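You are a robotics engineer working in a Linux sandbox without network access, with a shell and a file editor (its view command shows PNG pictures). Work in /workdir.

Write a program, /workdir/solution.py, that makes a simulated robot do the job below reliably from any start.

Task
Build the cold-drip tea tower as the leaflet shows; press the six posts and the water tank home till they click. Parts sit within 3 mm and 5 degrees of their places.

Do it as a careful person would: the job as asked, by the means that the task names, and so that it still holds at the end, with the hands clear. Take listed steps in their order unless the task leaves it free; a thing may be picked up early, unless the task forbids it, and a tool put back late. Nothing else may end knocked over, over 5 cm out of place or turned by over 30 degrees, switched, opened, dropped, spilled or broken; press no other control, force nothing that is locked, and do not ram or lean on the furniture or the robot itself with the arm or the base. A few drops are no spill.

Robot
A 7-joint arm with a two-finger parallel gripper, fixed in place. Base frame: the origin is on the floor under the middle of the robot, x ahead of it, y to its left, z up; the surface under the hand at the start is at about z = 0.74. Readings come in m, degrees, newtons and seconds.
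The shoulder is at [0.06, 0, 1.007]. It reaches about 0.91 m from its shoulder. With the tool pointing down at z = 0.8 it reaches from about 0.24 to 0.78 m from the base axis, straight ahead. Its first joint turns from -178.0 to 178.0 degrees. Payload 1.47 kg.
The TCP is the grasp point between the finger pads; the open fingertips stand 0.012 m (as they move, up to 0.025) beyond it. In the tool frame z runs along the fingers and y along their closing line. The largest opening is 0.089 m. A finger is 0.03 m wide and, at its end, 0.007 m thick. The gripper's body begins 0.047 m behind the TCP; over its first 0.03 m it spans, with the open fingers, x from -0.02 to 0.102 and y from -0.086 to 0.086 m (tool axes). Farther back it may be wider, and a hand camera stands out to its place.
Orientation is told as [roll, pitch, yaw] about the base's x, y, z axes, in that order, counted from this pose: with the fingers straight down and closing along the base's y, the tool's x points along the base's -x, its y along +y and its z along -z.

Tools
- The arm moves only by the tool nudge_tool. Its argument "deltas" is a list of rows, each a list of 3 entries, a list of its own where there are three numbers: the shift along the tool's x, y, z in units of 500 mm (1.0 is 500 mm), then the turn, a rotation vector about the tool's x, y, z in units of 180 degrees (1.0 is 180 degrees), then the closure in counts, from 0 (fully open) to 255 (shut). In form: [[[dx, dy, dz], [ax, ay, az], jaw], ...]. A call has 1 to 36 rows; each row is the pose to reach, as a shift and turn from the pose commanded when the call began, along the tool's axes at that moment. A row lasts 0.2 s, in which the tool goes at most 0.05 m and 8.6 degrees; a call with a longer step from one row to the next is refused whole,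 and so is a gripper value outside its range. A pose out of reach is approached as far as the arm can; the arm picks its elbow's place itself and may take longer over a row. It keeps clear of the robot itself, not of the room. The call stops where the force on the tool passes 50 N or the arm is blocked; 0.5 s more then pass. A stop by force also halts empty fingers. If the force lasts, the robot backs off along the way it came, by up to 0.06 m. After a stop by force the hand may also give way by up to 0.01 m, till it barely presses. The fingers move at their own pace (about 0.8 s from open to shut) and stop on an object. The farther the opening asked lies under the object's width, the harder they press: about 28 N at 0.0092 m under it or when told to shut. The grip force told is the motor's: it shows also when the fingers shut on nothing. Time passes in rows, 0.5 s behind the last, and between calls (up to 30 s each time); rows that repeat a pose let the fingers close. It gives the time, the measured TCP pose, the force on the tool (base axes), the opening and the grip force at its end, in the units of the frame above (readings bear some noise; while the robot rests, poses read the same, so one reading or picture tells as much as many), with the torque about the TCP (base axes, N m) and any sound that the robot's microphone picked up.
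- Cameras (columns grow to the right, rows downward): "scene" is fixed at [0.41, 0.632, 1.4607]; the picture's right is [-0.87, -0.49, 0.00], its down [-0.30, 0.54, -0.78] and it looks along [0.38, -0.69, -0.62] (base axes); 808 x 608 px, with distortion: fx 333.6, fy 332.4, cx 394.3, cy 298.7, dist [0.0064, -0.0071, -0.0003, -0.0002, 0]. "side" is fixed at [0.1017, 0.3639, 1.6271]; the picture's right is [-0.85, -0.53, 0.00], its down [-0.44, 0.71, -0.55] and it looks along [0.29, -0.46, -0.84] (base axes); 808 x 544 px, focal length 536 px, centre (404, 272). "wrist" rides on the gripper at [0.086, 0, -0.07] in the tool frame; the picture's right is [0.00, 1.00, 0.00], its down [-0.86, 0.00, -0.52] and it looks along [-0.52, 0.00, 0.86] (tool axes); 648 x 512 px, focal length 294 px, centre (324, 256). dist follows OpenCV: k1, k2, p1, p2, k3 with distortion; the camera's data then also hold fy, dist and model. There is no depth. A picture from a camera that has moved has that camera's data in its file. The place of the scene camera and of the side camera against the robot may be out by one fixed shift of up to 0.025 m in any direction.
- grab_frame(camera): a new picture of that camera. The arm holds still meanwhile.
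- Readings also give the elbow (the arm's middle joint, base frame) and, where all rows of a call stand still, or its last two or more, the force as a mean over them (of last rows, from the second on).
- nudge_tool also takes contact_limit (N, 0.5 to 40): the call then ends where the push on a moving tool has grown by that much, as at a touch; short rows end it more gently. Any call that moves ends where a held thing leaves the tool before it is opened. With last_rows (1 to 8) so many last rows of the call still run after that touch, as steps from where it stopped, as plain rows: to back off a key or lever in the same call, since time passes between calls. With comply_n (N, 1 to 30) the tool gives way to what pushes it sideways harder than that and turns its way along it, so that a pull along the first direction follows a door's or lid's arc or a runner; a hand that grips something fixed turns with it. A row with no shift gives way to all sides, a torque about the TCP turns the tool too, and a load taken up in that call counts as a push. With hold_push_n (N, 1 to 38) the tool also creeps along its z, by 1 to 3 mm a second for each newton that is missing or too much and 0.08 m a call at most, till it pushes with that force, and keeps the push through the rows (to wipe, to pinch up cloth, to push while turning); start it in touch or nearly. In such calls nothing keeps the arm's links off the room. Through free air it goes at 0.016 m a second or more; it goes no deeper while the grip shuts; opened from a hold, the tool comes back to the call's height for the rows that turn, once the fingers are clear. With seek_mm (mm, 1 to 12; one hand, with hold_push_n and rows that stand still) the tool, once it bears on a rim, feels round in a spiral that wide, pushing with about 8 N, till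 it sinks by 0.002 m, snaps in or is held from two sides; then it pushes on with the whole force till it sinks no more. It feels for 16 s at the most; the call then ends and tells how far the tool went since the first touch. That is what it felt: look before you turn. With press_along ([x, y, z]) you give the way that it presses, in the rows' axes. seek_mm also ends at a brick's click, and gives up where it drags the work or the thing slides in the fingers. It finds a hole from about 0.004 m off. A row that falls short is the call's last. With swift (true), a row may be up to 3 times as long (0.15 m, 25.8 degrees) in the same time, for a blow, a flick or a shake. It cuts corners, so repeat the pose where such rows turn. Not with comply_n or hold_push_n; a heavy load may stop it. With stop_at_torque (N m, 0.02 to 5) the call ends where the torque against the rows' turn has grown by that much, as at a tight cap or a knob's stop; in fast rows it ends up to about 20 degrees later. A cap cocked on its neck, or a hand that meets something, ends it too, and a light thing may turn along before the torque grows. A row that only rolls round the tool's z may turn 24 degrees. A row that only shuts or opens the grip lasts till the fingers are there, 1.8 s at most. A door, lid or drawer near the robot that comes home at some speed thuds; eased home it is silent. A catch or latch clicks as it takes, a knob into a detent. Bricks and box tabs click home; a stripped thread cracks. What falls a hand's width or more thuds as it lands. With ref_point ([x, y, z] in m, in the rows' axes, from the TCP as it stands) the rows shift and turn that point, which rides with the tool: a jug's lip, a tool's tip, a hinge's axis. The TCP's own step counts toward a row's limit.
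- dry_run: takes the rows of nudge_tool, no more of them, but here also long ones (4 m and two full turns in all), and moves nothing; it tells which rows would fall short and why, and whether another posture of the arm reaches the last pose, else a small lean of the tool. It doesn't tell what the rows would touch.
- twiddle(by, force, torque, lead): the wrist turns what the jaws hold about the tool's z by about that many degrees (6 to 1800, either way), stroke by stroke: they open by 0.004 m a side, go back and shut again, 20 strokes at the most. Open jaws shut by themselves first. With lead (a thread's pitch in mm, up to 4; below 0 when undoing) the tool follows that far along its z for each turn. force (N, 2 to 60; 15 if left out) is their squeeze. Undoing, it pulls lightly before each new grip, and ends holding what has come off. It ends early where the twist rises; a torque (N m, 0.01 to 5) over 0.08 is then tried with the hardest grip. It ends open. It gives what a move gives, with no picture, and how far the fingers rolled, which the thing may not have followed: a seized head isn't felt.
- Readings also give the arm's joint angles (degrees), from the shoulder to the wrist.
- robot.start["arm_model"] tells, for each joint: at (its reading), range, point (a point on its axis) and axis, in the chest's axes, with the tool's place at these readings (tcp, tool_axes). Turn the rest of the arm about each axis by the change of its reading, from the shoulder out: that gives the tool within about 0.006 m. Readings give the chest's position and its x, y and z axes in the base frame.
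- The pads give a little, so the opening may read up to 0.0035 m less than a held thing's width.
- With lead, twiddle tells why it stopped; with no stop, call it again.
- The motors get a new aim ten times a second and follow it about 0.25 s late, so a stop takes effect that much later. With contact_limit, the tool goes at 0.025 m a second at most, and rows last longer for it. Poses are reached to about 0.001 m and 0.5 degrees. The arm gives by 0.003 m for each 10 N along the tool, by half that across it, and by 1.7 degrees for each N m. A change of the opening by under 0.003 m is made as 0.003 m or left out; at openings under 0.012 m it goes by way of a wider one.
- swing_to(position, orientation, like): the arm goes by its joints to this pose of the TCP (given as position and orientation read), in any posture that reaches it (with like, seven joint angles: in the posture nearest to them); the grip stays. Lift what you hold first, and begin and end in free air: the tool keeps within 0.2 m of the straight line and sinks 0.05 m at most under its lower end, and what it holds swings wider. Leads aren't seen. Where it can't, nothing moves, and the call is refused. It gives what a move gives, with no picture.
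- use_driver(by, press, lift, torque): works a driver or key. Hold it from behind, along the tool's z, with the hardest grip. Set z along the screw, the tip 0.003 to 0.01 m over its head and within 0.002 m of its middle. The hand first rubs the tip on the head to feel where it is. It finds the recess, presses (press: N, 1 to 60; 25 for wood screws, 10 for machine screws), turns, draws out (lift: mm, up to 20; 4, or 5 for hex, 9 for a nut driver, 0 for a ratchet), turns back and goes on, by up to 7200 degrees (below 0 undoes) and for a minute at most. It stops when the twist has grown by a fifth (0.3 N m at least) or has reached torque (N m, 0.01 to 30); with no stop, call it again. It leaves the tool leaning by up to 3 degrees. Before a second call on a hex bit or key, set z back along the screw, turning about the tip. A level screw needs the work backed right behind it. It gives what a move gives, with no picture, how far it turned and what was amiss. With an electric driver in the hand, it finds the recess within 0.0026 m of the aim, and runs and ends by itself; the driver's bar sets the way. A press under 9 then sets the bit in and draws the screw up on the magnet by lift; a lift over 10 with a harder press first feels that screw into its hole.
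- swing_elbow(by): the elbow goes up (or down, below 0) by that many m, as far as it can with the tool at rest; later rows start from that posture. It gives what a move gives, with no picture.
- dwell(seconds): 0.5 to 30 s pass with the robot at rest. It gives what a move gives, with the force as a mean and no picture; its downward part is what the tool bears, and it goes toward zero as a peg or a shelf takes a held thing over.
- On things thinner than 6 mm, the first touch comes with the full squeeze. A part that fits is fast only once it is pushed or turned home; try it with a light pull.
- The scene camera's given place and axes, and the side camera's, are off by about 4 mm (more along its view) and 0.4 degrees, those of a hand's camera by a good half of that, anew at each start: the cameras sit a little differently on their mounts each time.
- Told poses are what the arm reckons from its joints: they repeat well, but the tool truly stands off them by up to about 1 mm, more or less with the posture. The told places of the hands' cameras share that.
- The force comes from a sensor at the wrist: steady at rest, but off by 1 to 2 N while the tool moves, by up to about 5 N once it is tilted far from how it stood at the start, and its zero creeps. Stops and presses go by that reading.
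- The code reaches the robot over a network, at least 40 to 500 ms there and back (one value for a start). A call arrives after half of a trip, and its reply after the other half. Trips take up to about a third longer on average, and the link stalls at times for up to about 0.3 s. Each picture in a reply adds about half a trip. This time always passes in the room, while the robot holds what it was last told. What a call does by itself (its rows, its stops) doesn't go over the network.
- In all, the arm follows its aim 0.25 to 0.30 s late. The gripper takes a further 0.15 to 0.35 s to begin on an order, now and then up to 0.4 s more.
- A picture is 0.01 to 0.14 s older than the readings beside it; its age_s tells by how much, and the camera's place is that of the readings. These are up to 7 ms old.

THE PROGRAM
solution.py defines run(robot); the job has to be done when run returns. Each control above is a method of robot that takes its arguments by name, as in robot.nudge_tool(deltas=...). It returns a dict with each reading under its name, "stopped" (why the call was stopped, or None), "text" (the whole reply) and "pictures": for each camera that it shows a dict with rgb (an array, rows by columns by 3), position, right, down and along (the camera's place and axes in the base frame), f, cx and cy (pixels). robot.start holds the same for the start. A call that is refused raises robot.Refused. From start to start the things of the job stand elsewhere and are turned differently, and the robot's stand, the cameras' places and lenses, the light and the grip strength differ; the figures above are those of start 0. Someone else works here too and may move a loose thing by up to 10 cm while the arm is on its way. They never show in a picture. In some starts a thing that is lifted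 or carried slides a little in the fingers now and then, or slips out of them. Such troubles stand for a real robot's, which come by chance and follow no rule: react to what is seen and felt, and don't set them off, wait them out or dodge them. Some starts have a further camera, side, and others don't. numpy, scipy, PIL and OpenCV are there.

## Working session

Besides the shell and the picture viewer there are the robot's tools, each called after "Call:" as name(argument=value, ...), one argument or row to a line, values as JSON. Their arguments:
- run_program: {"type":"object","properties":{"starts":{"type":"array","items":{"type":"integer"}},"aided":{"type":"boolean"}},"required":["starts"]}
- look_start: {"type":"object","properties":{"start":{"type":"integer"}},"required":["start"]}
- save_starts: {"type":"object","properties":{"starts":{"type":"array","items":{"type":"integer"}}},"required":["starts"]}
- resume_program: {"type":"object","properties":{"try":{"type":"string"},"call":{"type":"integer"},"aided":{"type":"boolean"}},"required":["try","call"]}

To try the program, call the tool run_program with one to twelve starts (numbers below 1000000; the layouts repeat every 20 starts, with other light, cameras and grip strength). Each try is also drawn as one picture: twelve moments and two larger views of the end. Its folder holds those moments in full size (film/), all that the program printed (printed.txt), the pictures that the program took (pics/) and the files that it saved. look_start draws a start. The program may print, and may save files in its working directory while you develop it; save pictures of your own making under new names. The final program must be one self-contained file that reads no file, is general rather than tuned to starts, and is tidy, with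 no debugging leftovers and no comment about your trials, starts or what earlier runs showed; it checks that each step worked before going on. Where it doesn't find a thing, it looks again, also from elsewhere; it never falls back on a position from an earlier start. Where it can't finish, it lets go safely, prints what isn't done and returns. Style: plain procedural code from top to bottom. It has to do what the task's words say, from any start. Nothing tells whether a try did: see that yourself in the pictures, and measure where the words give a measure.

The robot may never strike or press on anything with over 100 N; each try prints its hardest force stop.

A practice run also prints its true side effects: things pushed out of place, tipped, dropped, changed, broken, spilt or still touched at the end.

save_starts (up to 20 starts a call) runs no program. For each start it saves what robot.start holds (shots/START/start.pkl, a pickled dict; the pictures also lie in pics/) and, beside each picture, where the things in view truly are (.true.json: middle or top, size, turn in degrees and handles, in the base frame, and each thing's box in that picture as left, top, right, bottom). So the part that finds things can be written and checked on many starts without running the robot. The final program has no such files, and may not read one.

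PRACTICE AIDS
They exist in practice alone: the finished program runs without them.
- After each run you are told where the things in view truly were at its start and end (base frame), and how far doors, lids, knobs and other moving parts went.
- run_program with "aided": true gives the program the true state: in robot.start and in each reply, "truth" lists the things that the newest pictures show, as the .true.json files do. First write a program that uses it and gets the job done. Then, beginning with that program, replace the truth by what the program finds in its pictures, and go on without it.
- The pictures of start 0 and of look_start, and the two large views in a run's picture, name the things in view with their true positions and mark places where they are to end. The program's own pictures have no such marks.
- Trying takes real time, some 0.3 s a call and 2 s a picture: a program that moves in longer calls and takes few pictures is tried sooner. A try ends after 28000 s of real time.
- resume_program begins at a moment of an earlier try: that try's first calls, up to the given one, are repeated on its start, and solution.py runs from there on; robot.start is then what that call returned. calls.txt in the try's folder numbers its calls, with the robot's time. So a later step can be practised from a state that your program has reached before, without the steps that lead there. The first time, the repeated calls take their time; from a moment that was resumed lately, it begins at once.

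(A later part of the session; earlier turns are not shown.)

```bash
cd /workdir; cat src/c_shapes.py src/d_sight.py
```

```text
# ---------------------------------------------------------------- the parts' shapes

# Turned parts: corners (radius, height) from the bottom up and back to the axis,
# and one letter per stretch between them for what it is made of.
SKINS = dict(o="oak", w="walnut", b="brass", a="amber", s="steel", u="blue", k="cork", h="white", d="dark", g="glass")
OUTLINES = {
    "foot": ([(0, 0), (86, 0), (86, 22), (27.4, 22), (27.4, 15), (0, 15)], "ooooo"),
    "carafe": ([(0, 0), (26.5, 0), (26.5, 45), (19.7, 61.5), (19.8, 72), (21, 78), (0, 78)], "gggkg-"),
    "thick post": ([(0, 0), (5.2, 0), (6, 3), (6, 10.2), (10.1, 10.2), (10.35, 13), (10.35, 105), (10.1, 108.2),
                    (3.4, 108.3), (3.4, 118.3), (1.8, 122), (0, 122)], "ooowwwwwbbb"),
    "thin post": ([(0, 0), (3.7, 0), (4.5, 3), (4.5, 10.2), (7.1, 10.2), (7.35, 13), (7.35, 89), (7.1, 92.2),
                   (3.4, 92.3), (3.4, 102.3), (1.8, 106), (0, 106)], "ooowwwwwbbb"),
    "amber glass": ([(0, 0), (13.8, 0), (13.8, 22.4), (26, 22.4), (26, 70), (23.2, 70), (23.2, 26.4), (11.6, 26), (0, 26)],
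                    "-aaaaaa-"),
    "infuser": ([(0, 0), (22.5, 0), (22.5, 35), (27, 35), (27, 47), (24.5, 47), (24.3, 38), (20.4, 38), (20.4, 3), (0, 3)],
                "sssssssss"),
    "dish": ([(0, 0), (2.5, 0), (23.7, 0), (23.7, 7.5), (26.9, 7.5), (26.8, 16.8), (2.5, 8), (0, 8)], "duuuuud"),
    "nozzle": ([(0, 0), (3, 0), (7, 9), (7, 21), (14.9, 21), (14.9, 42), (8.35, 42), (8.35, 28), (0, 28)], "bbbbbbbb"),
    "tank": ([(0, 0), (7.9, 0), (7.9, 12.5), (29, 21.8), (29.2, 63.8), (29.2, 70), (26.2, 70), (26.2, 23.2),
              (0, 14)], "ggggh---"),
    "lid": ([(0, 0), (25.3, 0), (25.3, 7.5), (29.4, 7.5), (29.4, 11.3), (7.3, 13), (8.8, 24.5), (7.5, 27), (0, 27)],
            "wwwwwbbb"),
    "knob": ([(0, 21), (4.7, 21), (4.7, 27), (0, 27)], "ddd"),
}
KNOB_POSE = pose((0, 0, 27)) @ pitch(90)  # on the nozzle
# Shelves: radius of the hub, and distance to the middle of an arm's round end.
SHELVES = {"large shelf": (33, 70), "small shelf": (26, 47)}
SHELF_HEIGHT, ARM_RADIUS = 15.0, 14.0
# Holes: distance from the axis, radius and the heights at which they show.
HOLES = {
    "foot": [(68, 6.35, [22])],
    "large shelf": [(0, 14.85, [0, 15]), (46, 4.8, [15]), (68, 4.2, [0, 15])],
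    "small shelf": [(0, 7.85, [0, 15]), (46, 4.25, [0, 15])],
}
CLEAR = ("carafe", "tank")
KEYED = (*HOLES, "nozzle")  # the parts that are not alike all round
FIELD_STEP, FIELD_MARGIN = 0.25, 25


def revolve(rows, count):
    """Copies of samples (each a few vectors) spread round the z axis."""
    rows = np.array(rows, float)
    turns = spin(np.arange(count) * 360 / count)[:, None, :3, :3]
    return (rows @ np.swapaxes(turns, -1, -2)).reshape(-1, *rows.shape[1:])


def lathe(corners, skins):
    """Samples and distance function of a turned piece.

    An edge sample is a point, the edge's direction and the normals of the two faces that meet there;
    only where the surface is smooth, and shows as an outline, are these two nearly equal.
    A face sample is a point, its normal, and comes with a skin.
    """
    corners = np.insert(np.array(corners, float), 1, 0, axis=1)
    ways = unit(np.diff(corners, axis=0))
    normals = np.cross((0, 1, 0), ways)
    edges, faces, face_skins = [], [], []
    for k, skin in enumerate(skins):
        start, end = corners[k:k + 2]
        if k and (skin != skins[k - 1] or ways[k] @ ways[k - 1] < 0.9):
            count = 48 if skins[k - 1:k + 1].count("d") == 1 else int(np.clip(1.6 * start[0], 12, 72))
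            edges.append(revolve([[start, (0, 1, 0), normals[k - 1], normals[k] / 2]], count))
        count = int(np.ceil(norm(end - start) / 4))
        for point in start + (end - start) * (np.arange(count)[:, None] + 0.5) / count:
            if skin != "-":
                faces.append(revolve([[point, normals[k]]], int(np.ceil(1.5 * point[0])) + 2))
                face_skins += [skin] * len(faces[-1])
                if abs(ways[k, 2]) > 0.3:
                    edges.append(revolve([[point, ways[k], *apply(spin(np.array([2.5, -2.5])), normals[k:k + 1])[:, 0]]], 72))
    low = -corners[:, 0].max() - FIELD_MARGIN, -FIELD_MARGIN
    size = np.array([-2 * low[0], corners[:, 2].max() + 2 * FIELD_MARGIN]) / FIELD_STEP
    section = np.vstack([corners[:, ::2], corners[::-1, ::2] * (-1, 1)])
    solid = cv2.fillPoly(np.zeros(size[::-1].astype(int), np.uint8), [np.int32(np.round((section - low) / FIELD_STEP))], 1)
    field = FIELD_STEP * (cv2.distanceTransform(1 - solid, cv2.DIST_L2, 0) - cv2.distanceTransform(solid, cv2.DIST_L2, 0))

    def distance(points):
        cells = (np.stack([norm(points[..., :2]), points[..., 2]], -1) - low) / FIELD_STEP
        inner = np.clip(cells, 0, size - 2)
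        return pick_pixels(field, inner) + FIELD_STEP * norm(cells - inner)

    return np.vstack(edges), np.vstack(faces), face_skins, distance


def shelf(hub, reach):
    """Samples and distance function of a three-armed shelf."""
    def flat_distance(points):
        radius = np.hypot(points[..., 0], points[..., 1])
        arm = radius[..., None] * heading((bearing(points) + 60) % 120 - 60)
        return np.minimum(radius - hub, np.hypot(np.maximum(arm[..., 0] - reach, 0), arm[..., 1]) - ARM_RADIUS)

    def distance(points):
        both = np.stack([flat_distance(points), np.abs(points[..., 2] - SHELF_HEIGHT / 2) - SHELF_HEIGHT / 2], -1)
        return norm(np.maximum(both, 0)) + np.minimum(both.max(-1), 0)

    rim = [(hub * way, way) for way in heading(np.arange(4.0, 120, 8))]
    rim += [((reach, 0, 0) + ARM_RADIUS * way, way) for way in heading(np.arange(-90.0, 91, 18))]
    rim += [((x, side * ARM_RADIUS, 0), (0, side, 0)) for x in range(reach - 4, 0, -4) for side in (1, -1)]
    rim = revolve(rim, 3)
    points, out = rim[flat_distance(rim[:, 0]) > -0.01].transpose(1, 0, 2)
    grid = np.mgrid[-90:90:4, -90:90:4, :1].reshape(3, -1).T
    grid = grid[flat_distance(grid) < -1]
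    edges, faces = [], []
    for height, way in ((0, -UP), (SHELF_HEIGHT, UP)):
        edges.append(np.stack([points + height * UP, np.cross(UP, out), out, way + 0 * out], 1))
        faces.append(np.stack([grid + height * UP, way + 0 * grid], 1))
        faces.append(np.stack([points + height * UP - 2 * way, out], 1))
    faces = np.vstack(faces)
    return np.vstack(edges), faces, ["o"] * len(faces), distance


def make_shape(kind):
    edges, faces, skins, distance = shelf(*SHELVES[kind]) if kind in SHELVES else lathe(*OUTLINES[kind])
    skins = np.array(skins)
    for offset, radius, heights in HOLES.get(kind, []):
        for height in heights:
            ring = revolve([[(radius, 0, height), (0, 1, 0), UP if height else -UP, (-1, 0, 0)]], 24)
            ring[:, 0, 0] += offset
            edges = np.vstack([edges, revolve(ring, 3 if offset else 1)])
        for way in heading(np.array([0.0, 120, 240])):
            skins[norm((faces[:, 0] - offset * way)[:, :2]) < radius] = "d" if offset else "g"
    if kind == "nozzle":
        knob_edges, knob_faces, knob_skins, knob_distance = lathe(*OUTLINES["knob"])
        body_distance = distance
        edges = np.vstack([edges, carry(KNOB_POSE, knob_edges)])
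        faces = np.vstack([faces, carry(KNOB_POSE, knob_faces)])
        skins = np.append(skins, knob_skins)

        def distance(points):
            return np.minimum(body_distance(points), knob_distance(apply(inv(KNOB_POSE), points)))

    middle = UP * faces[:, 0, 2].mean()
    chance = np.random.default_rng(0)
    order = chance.permutation(len(faces))
    return SimpleNamespace(edges=chance.permutation(edges), faces=faces[order], distance=distance, middle=middle,
                           skins=np.array([list(SKINS).index(s) for s in skins[order]]),
                           radius=norm(edges[:, 0] - middle).max())


def carry(T, samples):
    """Samples (a point and some directions each) moved by a pose."""
    moved = samples @ T[:3, :3].T
    moved[:, 0] += T[:3, 3]
    return moved


SHAPES = {kind: make_shape(kind) for kind in (*OUTLINES, *SHELVES)}


def make_part(kind, T):
    """A part; once it is built in, its place is its pose in the foot's frame."""
    return SimpleNamespace(kind=kind, shape=SHAPES[kind], pose=T, place=None, score=0.0)


def middle_of(part):
    return apply(part.pose, part.shape.middle[None])[0]


def surface_of(part, count=None):
    return apply(part.pose, part.shape.faces[:count, 0])


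def distance_to(parts, points, limit=5.0):
    """Distance from points to the nearest of the parts, up to a limit."""
    nearest = np.full(points.shape[:-1], limit)
    for part in parts:
        near = norm(points - middle_of(part)) < part.shape.radius + limit
        if near.any():
            nearest[near] = np.minimum(nearest[near], part.shape.distance(apply(inv(part.pose), points[near])))
    return nearest


def fingertip(opening):
    """How far the fingertips stand beyond the TCP."""
    return np.sqrt(55.0 ** 2 - (opening / 2 - 9.0) ** 2) - 30.0


def hand_balls(opening):
    """The hand as balls (x, y, z, radius) in the tool frame, for one opening or for each of several."""
    if np.ndim(opening):
        openings, which = np.unique(opening, return_inverse=True)
        return np.array([hand_balls(one) for one in openings])[which]
    y, z = opening / 2, fingertip(opening)
    half = [(x, y + out, z - back, 2) for x in np.linspace(-13, 13, 5) for out in (2, 5.5) for back in (2, 7)]
    half += [(x, y + out, z - back, 4) for x in (-11, -4, 4, 11) for out in (4, 12) for back in (13, 21, 29, 37, 45)]
    half += [(0, y + 11, z - 52, 12), (0, y + 21, z - 61, 12), (0, y + 32, z - 72, 12), (0, (y + 30) / 2, (z - 110) / 2, 12)]
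    half += [(3.5, out, height, 24) for out in (10, 30) for height in (-68, -95, -125)]
    half += [(97, 9, -82, 19)]
    whole = [(-42, 0, -100, 24), (55, 0, -110, 12), (75, 0, -98, 12), (0, 0, -165, 40), (0, -38, -168, 18), (0, 0, -205, 40)]
    return np.vstack([half, np.multiply(half, (1, -1, 1, 1)), whole])


# ---------------------------------------------------------------- pictures and fitting

def make_view(picture, opening):
    """What the fitting needs of a wrist picture."""
    told = pose(1000 * np.array(picture["position"]))
    told[:3, :3] = Rotation.from_matrix(np.transpose([picture[k] for k in ("right", "down", "along")])).as_matrix()
    image = cv2.GaussianBlur(picture["rgb"].astype(np.float32), (0, 0), 0.7)
    level = 32 * (cv2.GaussianBlur(image.mean(2), (0, 0), 5)[..., None] + 40)
    across, down = cv2.Scharr(image, -1, 1, 0) / level, cv2.Scharr(image, -1, 0, 1) / level
    slopes = np.dstack([(across ** 2 - down ** 2).sum(2), (2 * across * down).sum(2)])
    view = SimpleNamespace(told=told, tool=told @ inv(WRIST_CAMERA), image=np.float16(image), slopes=slopes, kept={},
                           focal=picture["f"], centre=np.array([picture["cx"], picture["cy"]]) - 0.5,
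                           open=np.pad(np.ones_like(picture["rgb"][4:-4, 4:-4, 0]), 4))
    view.grain = np.median(np.sqrt(norm(slopes)))
    balls = hand_balls(opening)
    pixels, depths = project(view, apply(view.tool, balls[:, :3]))
    for pixel, depth, radius in zip(pixels, depths, balls[:, 3]):
        if depth > 2 * radius:
            cv2.circle(view.open, tuple(int(c) for c in pixel), int(view.focal * (radius + 1) / depth), 0, -1)
    return view


def camera_of(view):
    return view.told @ S.mount_error


def project(view, points):
    """Pixels and depths of points."""
    camera = camera_of(view)
    local = (points - camera[:3, 3]) @ camera[:3, :3]
    depths = local[..., 2]
    return view.centre + view.focal * local[..., :2] / np.maximum(depths, 1)[..., None], depths


def pick_pixels(image, pixels):
    """The image's values at pixels; beyond its border, those at the border."""
    column = np.clip(pixels[..., 0] + 0.5, 0, image.shape[1] - 1).astype(int)
    return image[np.clip(pixels[..., 1] + 0.5, 0, image.shape[0] - 1).astype(int), column]


def in_sight(view, points):
    """Which points lie in the picture and clear of the hand."""
    pixels, depths = project(view, points)
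    return (depths > 20) & (pick_pixels(view.open, pixels) > 0)


def unhidden(view, points, screens):
    """Which points the camera sees past the given parts."""
    rays = unit(camera_of(view)[:3, 3] - points)
    steps = np.cumsum(np.linspace(1.5, 11, 36))
    screens = [part for part in screens if part.kind not in CLEAR]
    return in_sight(view, points) & (distance_to(screens, points[:, None] + steps[:, None] * rays[:, None]).min(1) > -0.6)


def eye_in(poses, view):
    """The camera's place in the frame of each pose."""
    return (inv(poses) @ camera_of(view))[..., :3, 3]


def facing_edges(view, kind, poses):
    """Which of a part's edge samples are on its outline, or on a side that faces the camera."""
    points, _, one, other = SHAPES[kind].edges.transpose(1, 0, 2)
    first, second = (eye_in(poses, view) @ normals.T > dot(points, normals) for normals in (one, other))
    return np.where(dot(one, other) > 0.995, first != second, first | second | (kind in CLEAR))


def visible_edges(view, parts, screens):
    """Points and directions of the parts' edges and outlines that show in the view."""
    edges = np.vstack([carry(part.pose, part.shape.edges[facing_edges(view, part.kind, part.pose), :2]) for part in parts])
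    return edges[unhidden(view, edges[:, 0], parts + screens)]


def match_edges(view, edges, spread):
    """For each edge sample: the pixel offset of the likeliest edge in the picture, its weight (0 to 1),
    and how the sample's own offset grows as it shifts in the room."""
    pixels, depths = project(view, edges[:, 0])
    along = unit(project(view, edges[:, 0] + 0.1 * edges[:, 1])[0] - pixels)
    normal = along[:, ::-1] * (1, -1)
    steps = np.arange(-2 * spread - 1, 2 * spread + 1.1, 0.5)
    line = np.float32(pixels[:, None] + steps[:, None] * normal[:, None])
    slopes = cv2.remap(view.slopes, line, None, cv2.INTER_CUBIC)
    double = np.stack([normal[:, 0] ** 2 - normal[:, 1] ** 2, 2 * normal[:, 0] * normal[:, 1]], -1)
    strength = np.sqrt(np.maximum(dot(slopes, double[:, None]), 0))
    before, peak, after = strength[:, :-2], strength[:, 1:-1], strength[:, 2:]
    offsets = steps[1:-1] + 0.25 * (before - after) / np.minimum(before - 2 * peak + after, -1e-9)
    weights = (peak > np.maximum(before, after)) * peak ** 2 / (peak ** 2 + (3 * view.grain) ** 2)
    weights = weights * np.exp(-0.5 * (offsets / spread) ** 2)
    best = np.arange(len(edges)), (weights * peak ** 0.5).argmax(1)
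    pull = np.column_stack([view.focal * normal, -dot(normal, pixels - view.centre)]) / depths[:, None]
    return np.where(weights[best] > 0, offsets[best], 0), weights[best], pull @ camera_of(view)[:3, :3].T


def levers(frame, points, pull):
    """How the offsets grow with a shift along, and a turn about, each of the frame's axes."""
    return np.hstack([pull @ frame[:3, :3], np.radians(np.cross(points - frame[:3, 3], pull)) @ frame[:3, :3]])


def refine(parts, views, frame, play, spreads=(3, 2, 1.4, 1, 0.7), screens=(), mount_play=1e-4):
    """Moves the parts as one till their edges lie on those in the views, and tells how well they do (0 to 1).

    play says how far they may be off along and about the frame's axes, mount_play the same for the camera's mount.
    """
    stiffness = 1 / np.append(play, mount_play * np.ones(6)) ** 2
    total, fit = np.zeros(12), 0.0
    for spread in spreads:
        shown = [(view, visible_edges(view, parts, list(screens))) for view in views]
        shown = [(view, edges) for view, edges in shown if len(edges)]
        if sum(len(edges) for _, edges in shown) < 15:
            return 0.0
        for _ in range(2):
            rows, offsets, weights = [], [], []
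            for view, edges in shown:
                offset, weight, pull = match_edges(view, edges, spread)
                rows.append(np.hstack([levers(frame, edges[:, 0], pull), -levers(camera_of(view), edges[:, 0], pull)]))
                offsets.append(offset)
                weights.append(weight)
            rows, offsets, weights = np.vstack(rows), np.hstack(offsets), np.hstack(weights)
            weighted = rows.T * weights / spread ** 2
            step = np.linalg.solve(weighted @ rows + np.diag(stiffness), weighted @ offsets - stiffness * total)
            total += step
            shift = frame @ pose(step[:3], step[3:6]) @ inv(frame)
            S.mount_error = S.mount_error @ pose(step[6:9], step[9:])
            for part in parts:
                part.pose = shift @ part.pose
            shown = [(view, carry(shift, edges)) for view, edges in shown]
            fit = weights.mean()
    return fit
```

```bash
cd /workdir; cat src/e_find.py src/f_room.py
```

```text
# ---------------------------------------------------------------- finding the parts

# Colour of each skin against the bench's green, as (warmth, purpleness, brightness): middle and spread.
TONES = dict(oak=((0.70, 0.07, -0.15), (0.10, 0.05, 0.30)), walnut=((0.60, 0.22, -0.80), (0.18, 0.07, 0.30)),
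             brass=((1.20, -0.50, -0.30), (0.40, 0.22, 0.70)), amber=((0.90, 0.17, -0.50), (0.25, 0.09, 0.18)),
             steel=((0.03, 0.21, -0.25), (0.05, 0.04, 0.30)), blue=((-0.60, 0.48, -0.35), (0.25, 0.14, 0.50)),
             cork=((0.60, 0.08, -0.15), (0.18, 0.05, 0.22)), white=((0.06, 0.20, 0.50), (0.05, 0.05, 0.15)),
             dark=((0.50, 0.10, -1.40), (0.80, 0.40, 0.45)), glass=((0.00, 0.11, 0.08), (0.05, 0.035, 0.20)),
             bench=((0.00, 0.00, -0.15), (0.03, 0.025, 0.50)))
MARKS = {"foot": "oak", "large shelf": "oak", "small shelf": "oak", "thick post": "walnut", "thin post": "walnut",
         "lid": "walnut", "carafe": "cork", "amber glass": "amber", "infuser": "steel", "dish": "blue",
         "nozzle": "brass", "tank": "white"}
TILE, REACH = 60, 930


def tones_of(view):
    red, green, blue = np.log(view.image + np.float32(4), dtype=np.float32).transpose(2, 0, 1)
    return np.dstack([red - blue, red + blue - 2 * green, green])


def learn_green(views):
    """The bench's colour: the commonest of the greens."""
    tones = np.vstack([tones_of(view)[::4, ::4][view.open[::4, ::4] > 0] for view in views])
    tones = tones[(tones[:, 1] < -0.12) & (np.abs(tones[:, 0]) < 0.3)]
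    if len(tones) < 2000:
        raise Trouble("the bench is not in sight")
    S.green = np.median(tones, 0)
    S.green = np.median(tones[norm((tones - S.green)[:, :2]) < 0.05], 0)


def likeness(view, skin):
    """How much each pixel looks like the skin (0 to 255); the hand and the border look like nothing."""
    if skin not in view.kept:
        tones = tones_of(view) - np.float32(S.green)
        bench = norm(tones[..., :2]) < 0.04
        if bench.mean() > 0.05:
            tones[..., 2] -= np.median(tones[bench, 2])
        middle, spread = np.float32(TONES[skin])
        off = cv2.transform(((tones - middle) / spread) ** 2, np.full((1, 3), 0.2))
        view.kept[skin] = np.uint8(255 / (1 + off * off * off)) * view.open
    return view.kept[skin]


def bench_spots(centre, count, step):
    """A square grid of points on the bench."""
    steps = (np.arange(count) - (count - 1) / 2) * step
    return np.stack(np.meshgrid(centre[0] + steps, centre[1] + steps, [S.table], indexing="ij"), -1)[:, :, 0]


def top_view(views, skin, spots, height):
    """The mean likeness to a skin over the views, at a height above each spot."""
    total, seen = np.zeros((2,) + spots.shape[:-1])
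    for view in views:
        points = spots + height * UP
        sees = in_sight(view, points)
        total += sees * pick_pixels(likeness(view, skin), project(view, points)[0])
        seen += sees
    return total / 255 / np.maximum(seen, 1)


def attitudes(kind, any_way):
    """Ways in which a part can rest on the bench, or lean on something, as poses over the origin."""
    shape = SHAPES[kind]
    step = np.degrees(8 / shape.radius)
    if kind in HOLES:
        flips = (0, 180) if kind == "large shelf" else (0,)
        turns = np.vstack([pitch(flip) @ spin(np.arange(0, 120, step)) for flip in flips])
        if any_way:
            turns = np.vstack([turns] + [pose(turn=15 * way) @ turns for way in heading(np.arange(0.0, 360, 45))])
    else:
        tilts = np.arange(181.0)
        heights = -apply(pitch(tilts) @ spin(90), shape.edges[:, 0] - shape.middle)[..., 2].min(1)
        tilts = tilts[::15] if any_way else tilts[heights == ndimage.minimum_filter1d(heights, 9)]
        counts = [max(1, int(360 * np.sin(np.radians(tilt)) / step)) for tilt in tilts]
        turns = np.vstack([spin(np.arange(count) * 360 / count) @ pitch(tilt) for tilt, count in zip(tilts, counts)]) @ spin(90)
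    poses = turns @ pose(-shape.middle)
    poses[:, 2, 3] -= apply(poses, shape.edges[:, 0])[..., 2].min(1)
    return poses


def edge_likeness(view, slack):
    """How much of an edge lies within slack pixels (0 to 255), in a layer for each of eight directions."""
    if slack not in view.kept:
        square = np.maximum(view.slopes @ np.float32(heading(np.arange(0.0, 360, 45))[:, :2].T), 0)
        layers = cv2.dilate(np.uint8(255 * square / (square + (4 * view.grain) ** 2)), np.ones((2 * slack + 1,) * 2))
        view.kept[slack] = np.ascontiguousarray(layers.transpose(2, 0, 1) * view.open)
    return view.kept[slack]


def layers_of(view, starts, ends):
    """The layer for the direction that each edge has in the view."""
    return np.round(bearing(project(view, ends)[0] - project(view, starts)[0]) / 22.5 + 4).astype(int) % 8


def some_of(samples, usable):
    """Up to 32 usable samples for each pose, and which of the 32 are real."""
    order = np.argsort(~usable, axis=1, kind="stable")[:, :32]
    return samples[order], np.take_along_axis(usable, order, 1)


def sweep(view, image, points, real, shifts, layers=0):
    """The image's mean (0 to 1) over the real points of each pose, for each shift of that pose."""
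    def index(pixels):
        return np.round(pixels).astype(int) @ (1, image.shape[-1])

    moves = index(project(view, points[0, 0] + shifts)[0] - project(view, points[0, 0])[0])
    places = np.where(real, index(project(view, points)[0]) + layers * view.open.size, -image.size)
    totals = image.take(places[..., None] + moves, mode="clip").sum(1, np.uint16)
    return totals / (255 * np.maximum(real.sum(1, keepdims=True), 4))


def neutral(kind):
    """The least colour score of a part that lies against others, where colours say little."""
    return 0.22 if kind in CLEAR else 0.3


def over_foot(points):
    return norm((points - S.parts[0].pose[:3, 3])[..., :2]) < 100 if S.parts else np.zeros(points.shape[:-1], bool)


def colour_scores(kind, poses, shifts, views):
    """How well the part's colours, and their absence round it, match the views: a score per pose and shift."""
    shape = SHAPES[kind]
    shares = np.bincount(shape.skins[(shape.skins != list(SKINS).index("d")) | (kind == "knob")]) ** 0.3
    scores = 0
    for skin in np.flatnonzero(shares):
        points, normals = shape.faces[np.flatnonzero(shape.skins == skin)[:250]].transpose(1, 0, 2)
        outer = dot(points[:, :2], normals[:, :2]) > -1
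        for view in views:
            image = likeness(view, list(SKINS.values())[skin])
            sight = unit(eye_in(poses, view))
            facing = sight @ normals.T
            within, real = some_of(points, (facing > 0.1) | (kind in CLEAR))
            scores = scores + shares[skin] * sweep(view, image, apply(poses, within), real, shifts)
            beyond, real = some_of(points + 6 * normals, (np.abs(facing) < 0.3) & outer)
            real &= shape.distance(beyond + np.linspace(-1, 1, 6)[:, None, None, None] * shape.radius * sight[:, None]).min(0) > 2
            scores = scores - 0.7 * shares[skin] * sweep(view, image, apply(poses, beyond), real, shifts)
    least = neutral(kind) * over_foot(apply(poses, shape.middle[None]) + shifts)
    return np.maximum(scores / shares.sum() / len(views), least)


def edge_scores(kind, poses, shifts, views):
    """How well the part's edges match the views: a score per pose and shift."""
    scores = 0
    for view in views:
        edges, real = some_of(SHAPES[kind].edges, facing_edges(view, kind, poses))
        points = apply(poses, edges[:, :, 0])
        layers = layers_of(view, points, apply(poses, edges[:, :, 0] + edges[:, :, 1]))
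        slack = int(project(view, points[0, 0])[1] < 350)
        scores = scores + sweep(view, edge_likeness(view, slack), points, real, shifts, layers)
    return scores / len(views)


def best_views(views, point, radius, count):
    """The nearest views that show the space round a point."""
    probes = point + radius * np.vstack([0 * UP, heading(np.arange(0.0, 360, 45))])
    shown = np.array([in_sight(view, probes).mean() for view in views])
    costs = np.array([norm(camera_of(view)[:3, 3] - point) for view in views]) / (shown + 0.01) ** 2
    return [views[k] for k in np.argsort(costs)[:count] if shown[k] > 0.6]


def tilt_of(T):
    return angle_between(T[..., :3, 2], UP)


def turn_to_knob(nozzle, views):
    """Turns the nozzle about its axis to where the views show its knob."""
    turns = nozzle.pose @ spin(np.arange(0.0, 360, 4))
    shifts = np.mgrid[-1:2:2, -1:2:2, -1:2:2].reshape(3, -1).T
    scores = colour_scores("knob", turns @ KNOB_POSE, shifts, views) * edge_scores("knob", turns @ KNOB_POSE, shifts, views)
    nozzle.pose = turns[scores.max(1).argmax()]


def settle_on(part, views, screens):
    """Refines a loose part's pose and tells how well its edges fit."""
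    def play(tilt):
        return 6, 6, 6, tilt, tilt, 6 if part.kind in KEYED else 0.01

    refine([part], views, part.pose @ pose(part.shape.middle), play(8), (5, 3, 2, 1.4), screens)
    if part.kind == "nozzle":
        turn_to_knob(part, views)
    level = min(tilt_of(part.pose), 180 - tilt_of(part.pose)) < 6
    if level:
        part.pose = levelled(part.pose, middle_of(part))
    return refine([part], views, part.pose @ pose(part.shape.middle), play(0.01 if level else 8), (2, 1.4, 1, 0.7), screens)


def levelled(T, pivot):
    """The pose turned about a point so that its z axis is plumb."""
    return pose(pivot) @ pose(turn=np.degrees(np.cross(T[:3, 2], UP * np.sign(T[2, 2])))) @ pose(-pivot) @ T


def rate(part, views, screens):
    """Refines a guessed part and gives it a score from its edges and colours."""
    views = best_views(views, middle_of(part), part.shape.radius, 6)
    part.score = 0.0
    if views:
        edges = settle_on(part, views, screens)
        colours = colour_scores(part.kind, part.pose[None], np.zeros((1, 3)), views)[0, 0]
        colours = max(colours, neutral(part.kind) * (distance_to(screens, surface_of(part)).min() < 3))
        sunk = max(0, S.table - apply(part.pose, part.shape.edges[:, 0])[:, 2].min() - 3)
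        part.score = np.sqrt(edges * colours) * min(1, 0.6 + 0.2 * len(views)) - 0.03 * sunk
        part.score *= 1 - 0.04 * (tilt_of(part.pose) > 150)
    if part.score > 0.25:
        shown, whole = (sum(len(visible_edges(view, [part], some)) for view in views) for some in (screens, []))
        part.score *= min(1, shown / whole / 0.6) ** 0.5
    return part.score


def overlaps(part, others, share=0.15):
    """Whether a part takes up the same room as one of the others, and does not just lie on it or under it."""
    def inside(a, b):
        return all((distance_to([b], surface_of(a, 300) + lift * UP) < 1).mean() > share for lift in (2.5, -2.5))

    return any(inside(part, other) or inside(other, part) for other in others)


def guess_poses(kind, views, centre, radius, any_way):
    """Rough poses in which the views may show a kind of part, on the bench or on the foot, the likeliest first."""
    spots = bench_spots(centre, 10 * (2 * radius // TILE + 1), TILE / 10)
    marked = np.max([top_view(views, MARKS[kind], spots, height) for height in (10, 30, 65)], 0)
    marked = ndimage.uniform_filter((marked > 0.3) * 1.0, 16)[5::10, 5::10] > 0.01
    bench = ndimage.uniform_filter(top_view(views, "bench", spots, 0), 34)[5::10, 5::10] > 0.1
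    tiles = spots[5::10, 5::10]
    tiles = np.vstack([tiles[marked & bench], tiles[over_foot(tiles) & (kind != "foot")] + 22 * UP])
    poses = attitudes(kind, any_way)
    shifts = np.mgrid[-28:32:4, -28:32:4, :17:8].reshape(3, -1).T
    guesses = []
    for tile in tiles[norm((tiles - centre)[:, :2]) < radius]:
        chosen = best_views(views, tile + 30 * UP, 30, 4)
        scores = colour_scores(kind, pose(tile) @ poses, shifts, chosen) if chosen else np.zeros(1)
        if scores.max() > 0.15:
            scores = np.sqrt(scores * edge_scores(kind, pose(tile) @ poses, shifts, chosen)) - 0.002 * shifts[:, 2]
            scores *= scores == ndimage.maximum_filter(scores.reshape(-1, 15, 15, 3), (1, 9, 9, 5)).reshape(scores.shape)
            for best in {scores[0].argmax(), *np.argsort(-scores, None)[:8 if radius == REACH else 40]}:
                turn, shift = divmod(best, len(shifts))
                guesses.append((scores[turn, shift], pose(tile + shifts[shift]) @ poses[turn]))
    return [T for _, T in sorted(guesses, key=lambda guess: -guess[0])]


def search(kind, views, known, centre, radius, any_way=False):
    """The likeliest poses of a kind of part within a radius of a point, as scored parts, the best first."""
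    tried, found = [], []
    for guess in guess_poses(kind, views, centre, radius, any_way):
        part = make_part(kind, guess)
        beside = [angle_between(axis, guess[:3, 2]) for middle, axis in tried if norm(middle - middle_of(part)) < 25]
        if len(beside) >= (5 if radius == REACH else 12) or min(beside, default=90) < 10 or overlaps(part, known, 0.35):
            continue
        tried.append((middle_of(part), guess[:3, 2]))
        if rate(part, views, known) > 0.1 and not overlaps(part, known):
            found.append(part)
        if len(tried) >= (30 if "post" in kind else 16):
            break
    if "post" in kind:  # its two ends are easily mixed up
        for part in sorted(found, key=lambda part: -part.score)[:3]:
            reverse = make_part(kind, part.pose @ pose(2 * part.shape.middle) @ pitch(180))
            if rate(reverse, views, known) > part.score and not overlaps(reverse, known):
                found.append(reverse)
    return sorted(found, key=lambda part: -part.score)


# ---------------------------------------------------------------- free space

CELL, LEVELS = 8, 42
MAST = np.array([-100.0, 190.0])  # the upright of the robot's own stand
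BLOCKED = 100  # costs from here on mean that something would be touched


def map_clutter(views, parts):
    """Maps what else stands on the bench: space is free where the bench or one of the parts shows behind it."""
    spots = bench_spots(S.shoulder, 2 * (REACH + 100) // CELL, CELL)
    heights = np.full(spots.shape[:2], LEVELS)
    bare = np.minimum(*(distance_to(parts, spots + height * UP, 20.0) for height in (8, 28))) < 14
    for view in views:
        free = cv2.erode(np.uint8(likeness(view, "bench") > 100), np.ones((3, 3)))
        bare |= pick_pixels(free, project(view, spots)[0]) > 0
        for part in parts:
            pixels, depths = project(view, surface_of(part))
            for pixel, depth in zip(pixels[depths > 100].astype(int).tolist(), depths[depths > 100]):
                cv2.circle(free, pixel, int(5 * view.focal / depth + 2), 1, -1)
        free *= view.open
        for level in range(LEVELS):
            left = heights > level
            clear = pick_pixels(free, project(view, spots[left] + level * CELL * UP)[0])
            heights[left] = np.where(clear, level, heights[left])
    heights = ndimage.grey_opening(np.maximum(heights, 2 * ~bare), 2)
    bench = ndimage.binary_opening(heights == 0, iterations=3)
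    middle = len(heights) / 2
    on_the_way = [middle + share * (np.indices(heights.shape) - middle) for share in np.arange(0.2, 1, 0.04)]
    beyond_edge = np.any([bench[tuple(cells.astype(int))] for cells in on_the_way], 0)
    solid = np.arange(LEVELS + 10) < (heights * beyond_edge)[..., None]
    S.clutter = CELL * (ndimage.distance_transform_edt(~solid) - ndimage.distance_transform_edt(solid) - 0.5)
    S.spots, S.room = spots, CELL * ndimage.distance_transform_edt(heights == 0)


def clutter_distance(points):
    if S.clutter is None:
        return np.full(points.shape[:-1], np.inf)
    cells = np.clip(np.round((points - S.spots[0, 0]) / CELL).astype(int), 0, np.array(S.clutter.shape) - 1)
    return S.clutter[cells[..., 0], cells[..., 1], cells[..., 2]]


def crowding(points, radii, parts):
    """Cost of sets of balls for coming near the bench, the robot's own uprights, the clutter, past bumps and the parts."""
    def gap_cost(distances):
        gap = np.clip((distances - radii).min(-1), 0, 30)
        return (6 - gap / 5) / (gap + 2) + BLOCKED * (gap < 0.5)

    column = norm(points[..., :2] - S.shoulder[:2]) - 75 + 10 * np.maximum(0, points[..., 2] - S.shoulder[2] - 100)
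    cost = gap_cost(np.minimum(column, norm(points[..., :2] - MAST) - 50))
    cost += np.interp((points[..., 2] - radii).min(-1) - S.table, (0.4, 0.5, 3), (BLOCKED, 6, 0))
    cost += np.minimum(15 - (clutter_distance(points) - radii).min(-1), 60).clip(0) ** 2 / 60
    for bumps in S.bumps:
        cost += 25 * ((bumps.query(points, distance_upper_bound=np.max(radii) + 1)[0] - radii).min(-1) < 1)
    for part in parts:
        cost += gap_cost(distance_to([part], points, np.max(radii) + 30.0))
    return cost


def arm_cost(q, parts):
    """Cost of postures for how near the forearm and the wrist come to things."""
    _, pivots, axes = forward(q)
    elbow, wrist, flange = pivots[..., 3, :], pivots[..., 5, :], pivots[..., 6, :]
    points = [elbow, wrist, (wrist + flange) / 2] + [wrist - back * axes[..., 4, :] for back in (70, 140, 210, 280)]
    return crowding(np.stack(points, -2), np.array([70, 60, 55, 52, 52, 52, 55]), parts)


def hand_cost(tools, opening, parts, margin=0, held=None):
    """Cost of tool poses for how near the hand, and a held part, come to things."""
    balls = hand_balls(opening)
    if held:
        balls = np.vstack([balls, np.insert(apply(S.grip, held.shape.faces[:200, 0]), 3, 1, axis=1)])
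    return crowding(apply(tools, balls[..., :3]), balls[..., 3] + margin, parts)


def others_than(*some):
    return [part for part in S.parts if not any(part is one for one in some)]


def sight_cost(tools, point, parts):
    """1 for each tool pose from which the parts hide a point from the hand's camera, else 0."""
    rays = unit((tools @ WRIST_CAMERA)[:, None, :3, 3] - point)
    screens = [part for part in parts if part.kind not in CLEAR]
    return 1.0 * (distance_to(screens, point + np.arange(8, 200, 4)[:, None] * rays).min(1) < 1)
```

```bash
cd /workdir; cat src/g_move.py src/h_locate.py
```

```text
# ---------------------------------------------------------------- moving and looking

BACK = 55  # from how far the hand comes in


def note(reply):
    """Keeps the readings of a reply, and notices when the held part is gone."""
    S.tool = pose(1000 * np.array(reply["position"]))
    S.tool[:3, :3] = Rotation.from_euler("xyz", reply["orientation"], degrees=True).as_matrix() @ HAND_DOWN[:3, :3]
    S.q = np.array(reply["joint angles"])
    S.opening = 1000 * reply["opening"]
    S.clicked |= "snap" in str(reply.get("heard"))
    if S.held:
        S.held.pose = S.tool @ S.grip
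        if S.opening < S.width - 7:
            give_up_grip()
    return reply


def give_up_grip():
    """The held part has slipped out: draws the hand back, and expects the part where it would have fallen."""
    part = S.held
    part.score = 0.0
    let_go(S.width + 10)
    if norm((part.pose - S.origin)[:2, 3]) < 10:
        part.pose = S.origin
    elif norm((part.pose - S.parts[0].pose)[:2, 3]) > 100:
        part.pose = pose((S.table - surface_of(part)[:, 2].min()) * UP) @ part.pose
    raise Trouble(f"the {part.kind} slipped out of the fingers")


def follow(changes, **options):
    """Takes the tool through poses, told from where it is now; tells why it was stopped, if it was."""
    rows = [[(change[:3, 3] / 500).tolist(), (turn_of(change) / 180).tolist(), S.jaw] for change in changes]
    return note(S.robot.nudge_tool(deltas=rows, **options))["stopped"]


def shares_of(change, step, rest=0):
    """How far a change of pose has got in each row, at no more than step per row and with rows of rest at the end."""
    count = int(np.clip(np.ceil(max(norm(change[:3, 3]) / step, norm(turn_of(change)) / 5)), 1, 36 - rest))
    return np.minimum(np.arange(1, count + rest + 1) / count, 1)[:, None]


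def move(target, step=30.0, rest=0, **options):
    """Moves the tool in a straight line."""
    change = inv(S.tool) @ target
    shares = shares_of(change, step, rest)
    return follow(pose(shares * change[:3, 3], shares * turn_of(change)), **options)


def set_jaw(opening):
    S.jaw = int(np.clip(255 * (1 - opening / FULL_OPENING), 0, 255))
    move(S.tool, rest=1)


def let_go(opening):
    """Opens the hand and draws it back."""
    S.held = None
    set_jaw(opening)
    move(S.tool @ pose(-BACK * UP), step=12)


def push(force, **options):
    """Pushes straight down with a force."""
    way = (-UP @ S.tool[:3, :3]).tolist()
    return move(S.tool, rest=5, hold_push_n=force, press_along=way, **options)


def settle(target):
    """Corrects what the arm fell short of the target."""
    for _ in range(4):
        off = inv(S.tool) @ target
        if norm(off[:3, 3]) < 0.35 and norm(turn_of(off)) < 0.25:
            break
        move(S.tool @ pose(0.7 * off[:3, 3], 0.7 * turn_of(off)))


def approach(target, way, stages, limit=6):
    """Feels its way to the target from the given distances along a direction; tells whether it touched something."""
    for distance in stages:
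        stage = pose(distance * way) @ target
        if move(stage, step=max(1.5, norm(stage[:3, 3] - S.tool[:3, 3]) / 5), contact_limit=limit):
            return True
    return False


def swing(q, halvings=3):
    """Moves the joints straight to q, in shorter swings where a long one is refused."""
    target = forward(q)[0]
    angles = Rotation.from_matrix((target @ HAND_DOWN)[:3, :3]).as_euler("xyz", degrees=True)
    try:
        reply = S.robot.swing_to(position=(target[:3, 3] / 1000).tolist(), orientation=angles.tolist(), like=q.tolist())
    except S.robot.Refused:
        if not halvings:
            raise
        swing((S.q + q) / 2, halvings - 1)
        return swing(q, halvings - 1)
    if note(reply)["stopped"]:
        raise Trouble("the arm was stopped on its way")


def carry_to(q):
    """Like swing, but at a gentle pace, unless the wrist gets too straight for that."""
    postures = S.q + shares_of(inv(S.tool) @ forward(q)[0], 20) * (q - S.q)
    if np.abs(postures[:, 5]).min() > 15:
        with suppress(S.robot.Refused):
            if follow(inv(S.tool) @ forward(postures)[0]):
                raise Trouble("the arm was stopped on its way")
            if np.abs(S.q - q).max() < 8:
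                return
    swing(q)


def split(corners, step):
    """Postures along a path through the joint space, about step degrees apart."""
    postures = []
    for start, end in zip(corners, corners[1:]):
        count = int(np.ceil(np.abs((end - start) / (1, 1, 1, 1, 1.5, 1.5, 3)).max() / step))
        postures += list(np.linspace(start, end, count + 1)[1:])
    return np.array(postures or corners[-1:])


def raised(q, level):
    """The posture with the tool at a level or above it, drawn in as far as that takes."""
    tool = forward(q)[0]
    if tool[2, 3] > level - 20:
        return q
    inwards = -heading(bearing(tool[:3, 3] - S.shoulder))
    postures, reached = solve_from(pose((level - tool[2, 3]) * UP + np.arange(0, 300, 40)[:, None] * inwards) @ tool, q)
    return postures[reached.argmax()]


def path_cost(path):
    """Cost of a path for its length, its height, and for coming nearer to things than it must at its ends."""
    postures, parts = split([S.q, *path], 2), others_than(S.held)
    tools = forward(postures)[0]
    margin = np.minimum(norm(tools[:, :3, 3] - tools[0, :3, 3]), norm(tools[:, :3, 3] - tools[-1, :3, 3]))
    crowded = hand_cost(tools, S.opening, parts, np.minimum(margin / 5, 15)[:, None], S.held) + arm_cost(postures, parts)
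    unavoidable = np.maximum(np.minimum.accumulate(crowded), np.minimum.accumulate(crowded[::-1])[::-1])
    return (crowded - unavoidable).max() + 2 * (crowded > BLOCKED).sum() + len(postures) / 100 + tools[:, 2, 3].mean() / 400


def travel(goal):
    """Takes the arm through free air to a posture, by the best way that the robot accepts."""
    for choice in range(3):
        paths = [[S.q, raised(S.q, level), raised(goal, level), goal] for level in S.table + np.arange(150, 480, 45)]
        middle = np.array([(S.q[0] + goal[0]) / 2, -15, 0, 85, 0, 85, (S.q[6] + goal[6]) / 2])
        paths = [split(path, 40) for path in paths + [[*path[:2], middle, *path[2:]] for path in paths[::3]]]
        cost, path = sorted(zip(map(path_cost, paths), paths), key=lambda option: option[0])[choice]
        if cost > BLOCKED / 2:
            break
        with suppress(S.robot.Refused):
            for posture in path:
                (carry_to if S.held else swing)(posture)
            return
    raise Trouble("there is no free way for the arm")


def snap():
    """A view from the hand's camera, once the arm has come to rest."""
    note(S.robot.dwell(seconds=0.5))
    return make_view(S.robot.grab_frame(camera="wrist")["pictures"]["wrist"], S.opening)


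def survey():
    """Views of the whole bench, from two rings of places above it; other places after each failure."""
    shift = (0, 8, -8, 4, -4)[S.failures % 5]
    inner = [(side + shift, 480, 450, 15) for side in np.linspace(-85, 105, 9)]
    outer = [(side + shift, 670, 420, 31) for side in np.linspace(-75, 95, 8)]
    views = []
    for side, radius, height, tilt in inner + outer[::-1] if S.q[0] < 10 else inner[::-1] + outer:
        camera = pose((*S.shoulder[:2], S.table + height) + radius * heading(side))
        q, cost = solve((camera @ spin(side + 180) @ pitch(tilt) @ HAND_DOWN @ pose(-WRIST_CAMERA[:3, 3]))[None])
        if cost[0] + hand_cost(forward(q)[0], S.opening, S.parts, 20)[0] < BLOCKED:
            try:
                travel(q[0])
            except Trouble:
                continue
            views.append(snap())
    return views


def look_at(point, parts, count=2, distance=220):
    """Close views of a point, from different sides and past the given parts."""
    turns = (spin(np.arange(0.0, 360, 15))[:, None] @ pitch(np.arange(-30.0, 76, 15))).reshape(-1, 4, 4) @ HAND_DOWN
    sight = pitch(-20)[:3, 2]
    turns = np.vstack([turns @ pose(-far * sight - WRIST_CAMERA[:3, 3]) for far in (distance, distance + 70)])
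    tools, rays = pose(point) @ turns, turns[:, :3, :3] @ sight
    q, costs = solve(tools)
    costs += ((angle_between(rays, -UP) - 32) / 20) ** 2 + 3 * sight_cost(tools, point, parts) + norm(turns[:, :3, 3]) / 70
    costs += hand_cost(tools, S.opening, others_than(S.held), 20, S.held) + arm_cost(q, others_than(S.held))
    views = []
    for _ in range(count + 3):
        best = (costs + np.abs((q - S.q) / (1, 1, 1, 1, 1, 1, 3)).max(1) / 100).argmin()
        if len(views) == count or costs[best] > BLOCKED:
            break
        try:
            travel(q[best])
            views.append(snap())
        except Trouble:
            costs[best] = np.inf
        costs += 4 * np.maximum(0, 1 - angle_between(rays, rays[best]) / 55)
    return views


# ---------------------------------------------------------------- keeping track of the parts

SEARCH_ORDER = ("large shelf", "small shelf", "lid", *["thick post"] * 3, *["thin post"] * 3, "infuser", "nozzle", "tank",
                "dish", "amber glass", "carafe")
SURE = 0.56  # a score that nothing but the right part gets


def is_good(part):
    """Whether a part's score will do. Glass shows less well, and a little less will do once looking again has not helped."""
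    return part.score > (0.3 if part.kind in CLEAR else 0.41) - 0.03 * (S.failures > 3)


def tower():
    """The foot and what has been built on it."""
    return [part for part in S.parts if part.place is not None]


def set_tower(foot_pose):
    for part in tower():
        part.pose = foot_pose @ part.place


def inspect(part, radius=130):
    """Takes a close look where the part should be and updates its pose and score; gives the views."""
    others, before = others_than(part), middle_of(part)
    views = look_at(before, others, distance=max(220, 3.2 * part.shape.radius))
    rate(part, views, others)
    for any_way in (False, True):
        if views and (part.score < (0.6, SURE)[any_way] or S.failures and not any_way):
            for found in search(part.kind, views, others, before, 40 if is_good(part) else radius, any_way)[:1]:
                if found.score > part.score + 0.02:
                    part.pose, part.score = found.pose, found.score
    return views


def find(kind, views):
    """A part of a kind that the views show and that is not known yet, if any; doubts are settled by a close look."""
    guesses = []
    for guess in search(kind, views, S.parts, S.shoulder, REACH):
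        if len(guesses) < 4 and guess.score > 0.2 and not overlaps(guess, guesses):
            guesses.append(guess)
            if guess.score < SURE:
                inspect(guess, 50)
            if is_good(guess):
                return guess
    return None


def find_foot(views):
    """Finds the foot exactly, and with it the bench's height and how the camera sits on the hand."""
    foot = find("foot", views)
    if not foot:
        raise Trouble("the foot is not to be found")
    views = look_at(middle_of(foot), [], 4, 270) + best_views(views, middle_of(foot), foot.shape.radius, 6)
    for spreads in ((6, 4, 3, 2), (2, 1.4, 1, 0.7, 0.7)):
        fit = refine([foot], views, foot.pose, (8, 8, 8, 0.01, 0.01, 5), spreads, mount_play=np.repeat([3, 0.5], 3))
    if fit < 0.4:
        raise Trouble("the foot cannot be made out")
    foot.place, S.table = np.eye(4), foot.pose[2, 3]
    S.parts.append(foot)


def find_tower():
    """Finds the tower again after it has been moved."""
    foot = S.parts[0]
    views = look_at(middle_of(foot), tower()[1:], 3, 330)
    options = [foot.pose] + [found.pose for found in search("foot", views, [], middle_of(foot), 130)[:2]]
    fits = []
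    for option in np.vstack([option @ THREE_WAYS for option in options]):
        set_tower(pose((S.table - option[2, 3]) * UP) @ levelled(option, option[:3, 3]))
        fits.append((refine(tower(), views, foot.pose, (5, 5, 0.3, 0.01, 0.01, 4)), foot.pose))
    set_tower(max(fits, key=lambda fit: fit[0])[1])


def take_stock():
    """Maps the bench, and finds all parts that are not known or no longer where they were."""
    set_jaw(14)
    views = survey()
    learn_green(views)
    map_clutter(views, tower())
    if S.parts:
        find_tower()
    else:
        find_foot(views)
    for part in others_than(*tower()):
        rate(part, views, others_than(part))
    S.parts = [part for part in S.parts if part.place is not None or is_good(part)]
    wanted = list(SEARCH_ORDER)
    for part in S.parts[1:]:
        wanted.remove(part.kind)
    for kind in wanted:
        S.parts += filter(None, [find(kind, views)])
    map_clutter(views, S.parts)
    S.in_doubt = False


def likely_slides(view, edges, pads, swings):
    """The slides and turns between the pads that bring edges onto those in the view, and how far-fetched each is."""
    slides, turns = np.mgrid[-18:19, :1, -20:17].reshape(3, -1).T, np.arange(-24.0, 25, 2)
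    changes = pads @ pose(slides) @ pitch(turns)[:, None] @ inv(pads)
    sideways = np.abs(slides[:, 0]) + np.abs(turns)[:, None]
    costs = 0.012 * (sideways + 0.3 * np.abs(slides[:, 2])) + (0 if swings else np.minimum(0.03 * sideways, 0.12))
    image, layers = edge_likeness(view, 1), layers_of(view, edges[:, 0], edges[:, 0] + edges[:, 1])
    scores = -costs / 3
    for row, some in zip(scores, changes):
        columns, rows = np.int32(project(view, apply(some, edges[:, 0]))[0].T + 0.5)
        row += image[layers[:, None], rows.clip(0, image.shape[1] - 1), columns.clip(0, image.shape[2] - 1)].mean(0) / 255
    scores *= scores == ndimage.maximum_filter(scores.reshape(len(turns), 37, 37), 3).reshape(scores.shape)
    best = np.unravel_index(np.argsort(-scores, None)[:12], scores.shape)
    return zip(changes[best], costs[best] + 0.04)


def check_grip(view):
    """Updates how the held part sits in the fingers. One that hangs straight has little cause to move but down."""
    part, start = S.held, view.tool @ S.grip
    swings = part.kind in SHELVES or tilt_of(S.origin) > 10
    pads = view.tool @ pose((fingertip(S.width) - 8) * UP) @ pitch(bearing(view.tool[2, [2, 0]]))
    play = (0.3, 0.3, 0.3, 0.1, 0.3, 0.1) if swings else (0.15, 0.3, 0.7, 0.1, 0.1, 0.1)
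    part.pose = start
    edges, fits = visible_edges(view, [part], tower()), []
    for change, cost in [(np.eye(4), 0), *likely_slides(view, edges[:120], pads, swings)] if len(edges) > 20 else []:
        part.pose = change @ start
        fit = refine([part], [view], pads, play, (3, 2, 1.4, 1), tower())
        shown = len(visible_edges(view, [part], tower())) / len(edges)
        fits.append((fit * min(1, shown / 0.85) ** 0.5 - cost, part.pose))
    part.pose = max(fits, key=lambda fit: fit[0], default=(0, start))[1]
    if part.kind == "nozzle":
        refine([part], [view], part.pose, (0.01, 0.01, 0.01, 0.01, 0.01, 4))
    S.grip = inv(view.tool) @ part.pose


def check_tower(view, step, loose):
    """Updates the tower's pose from a view, going by the parts that take the step's part; tells whether it is in place."""
    foot, before = S.parts[0], S.parts[0].pose
    fit = refine(tower(), [view], foot.pose, (2, 2, 0.2, 0.01, 0.01, 1), (5, 3, 2, 1.4, 1), [loose])
    if fit < 0.35:
        set_tower(before)
        return False
    bases = [part for part in tower() if part.kind == step.base]
    screens = [part for part in tower() if part.kind != step.base] + [loose]
    turn = 0.01 if step.base not in (*HOLES, "thick post", "thin post") else 0.3
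    refine(bases, [view], foot.pose, (0.5, 0.5, 0.1, 0.01, 0.01, turn), (2, 1.4, 1), screens)
    moved = bases[0].pose @ inv(bases[0].place)
    set_tower(pose((S.table - moved[2, 3]) * UP) @ levelled(moved, moved[:3, 3]))
    return True
```

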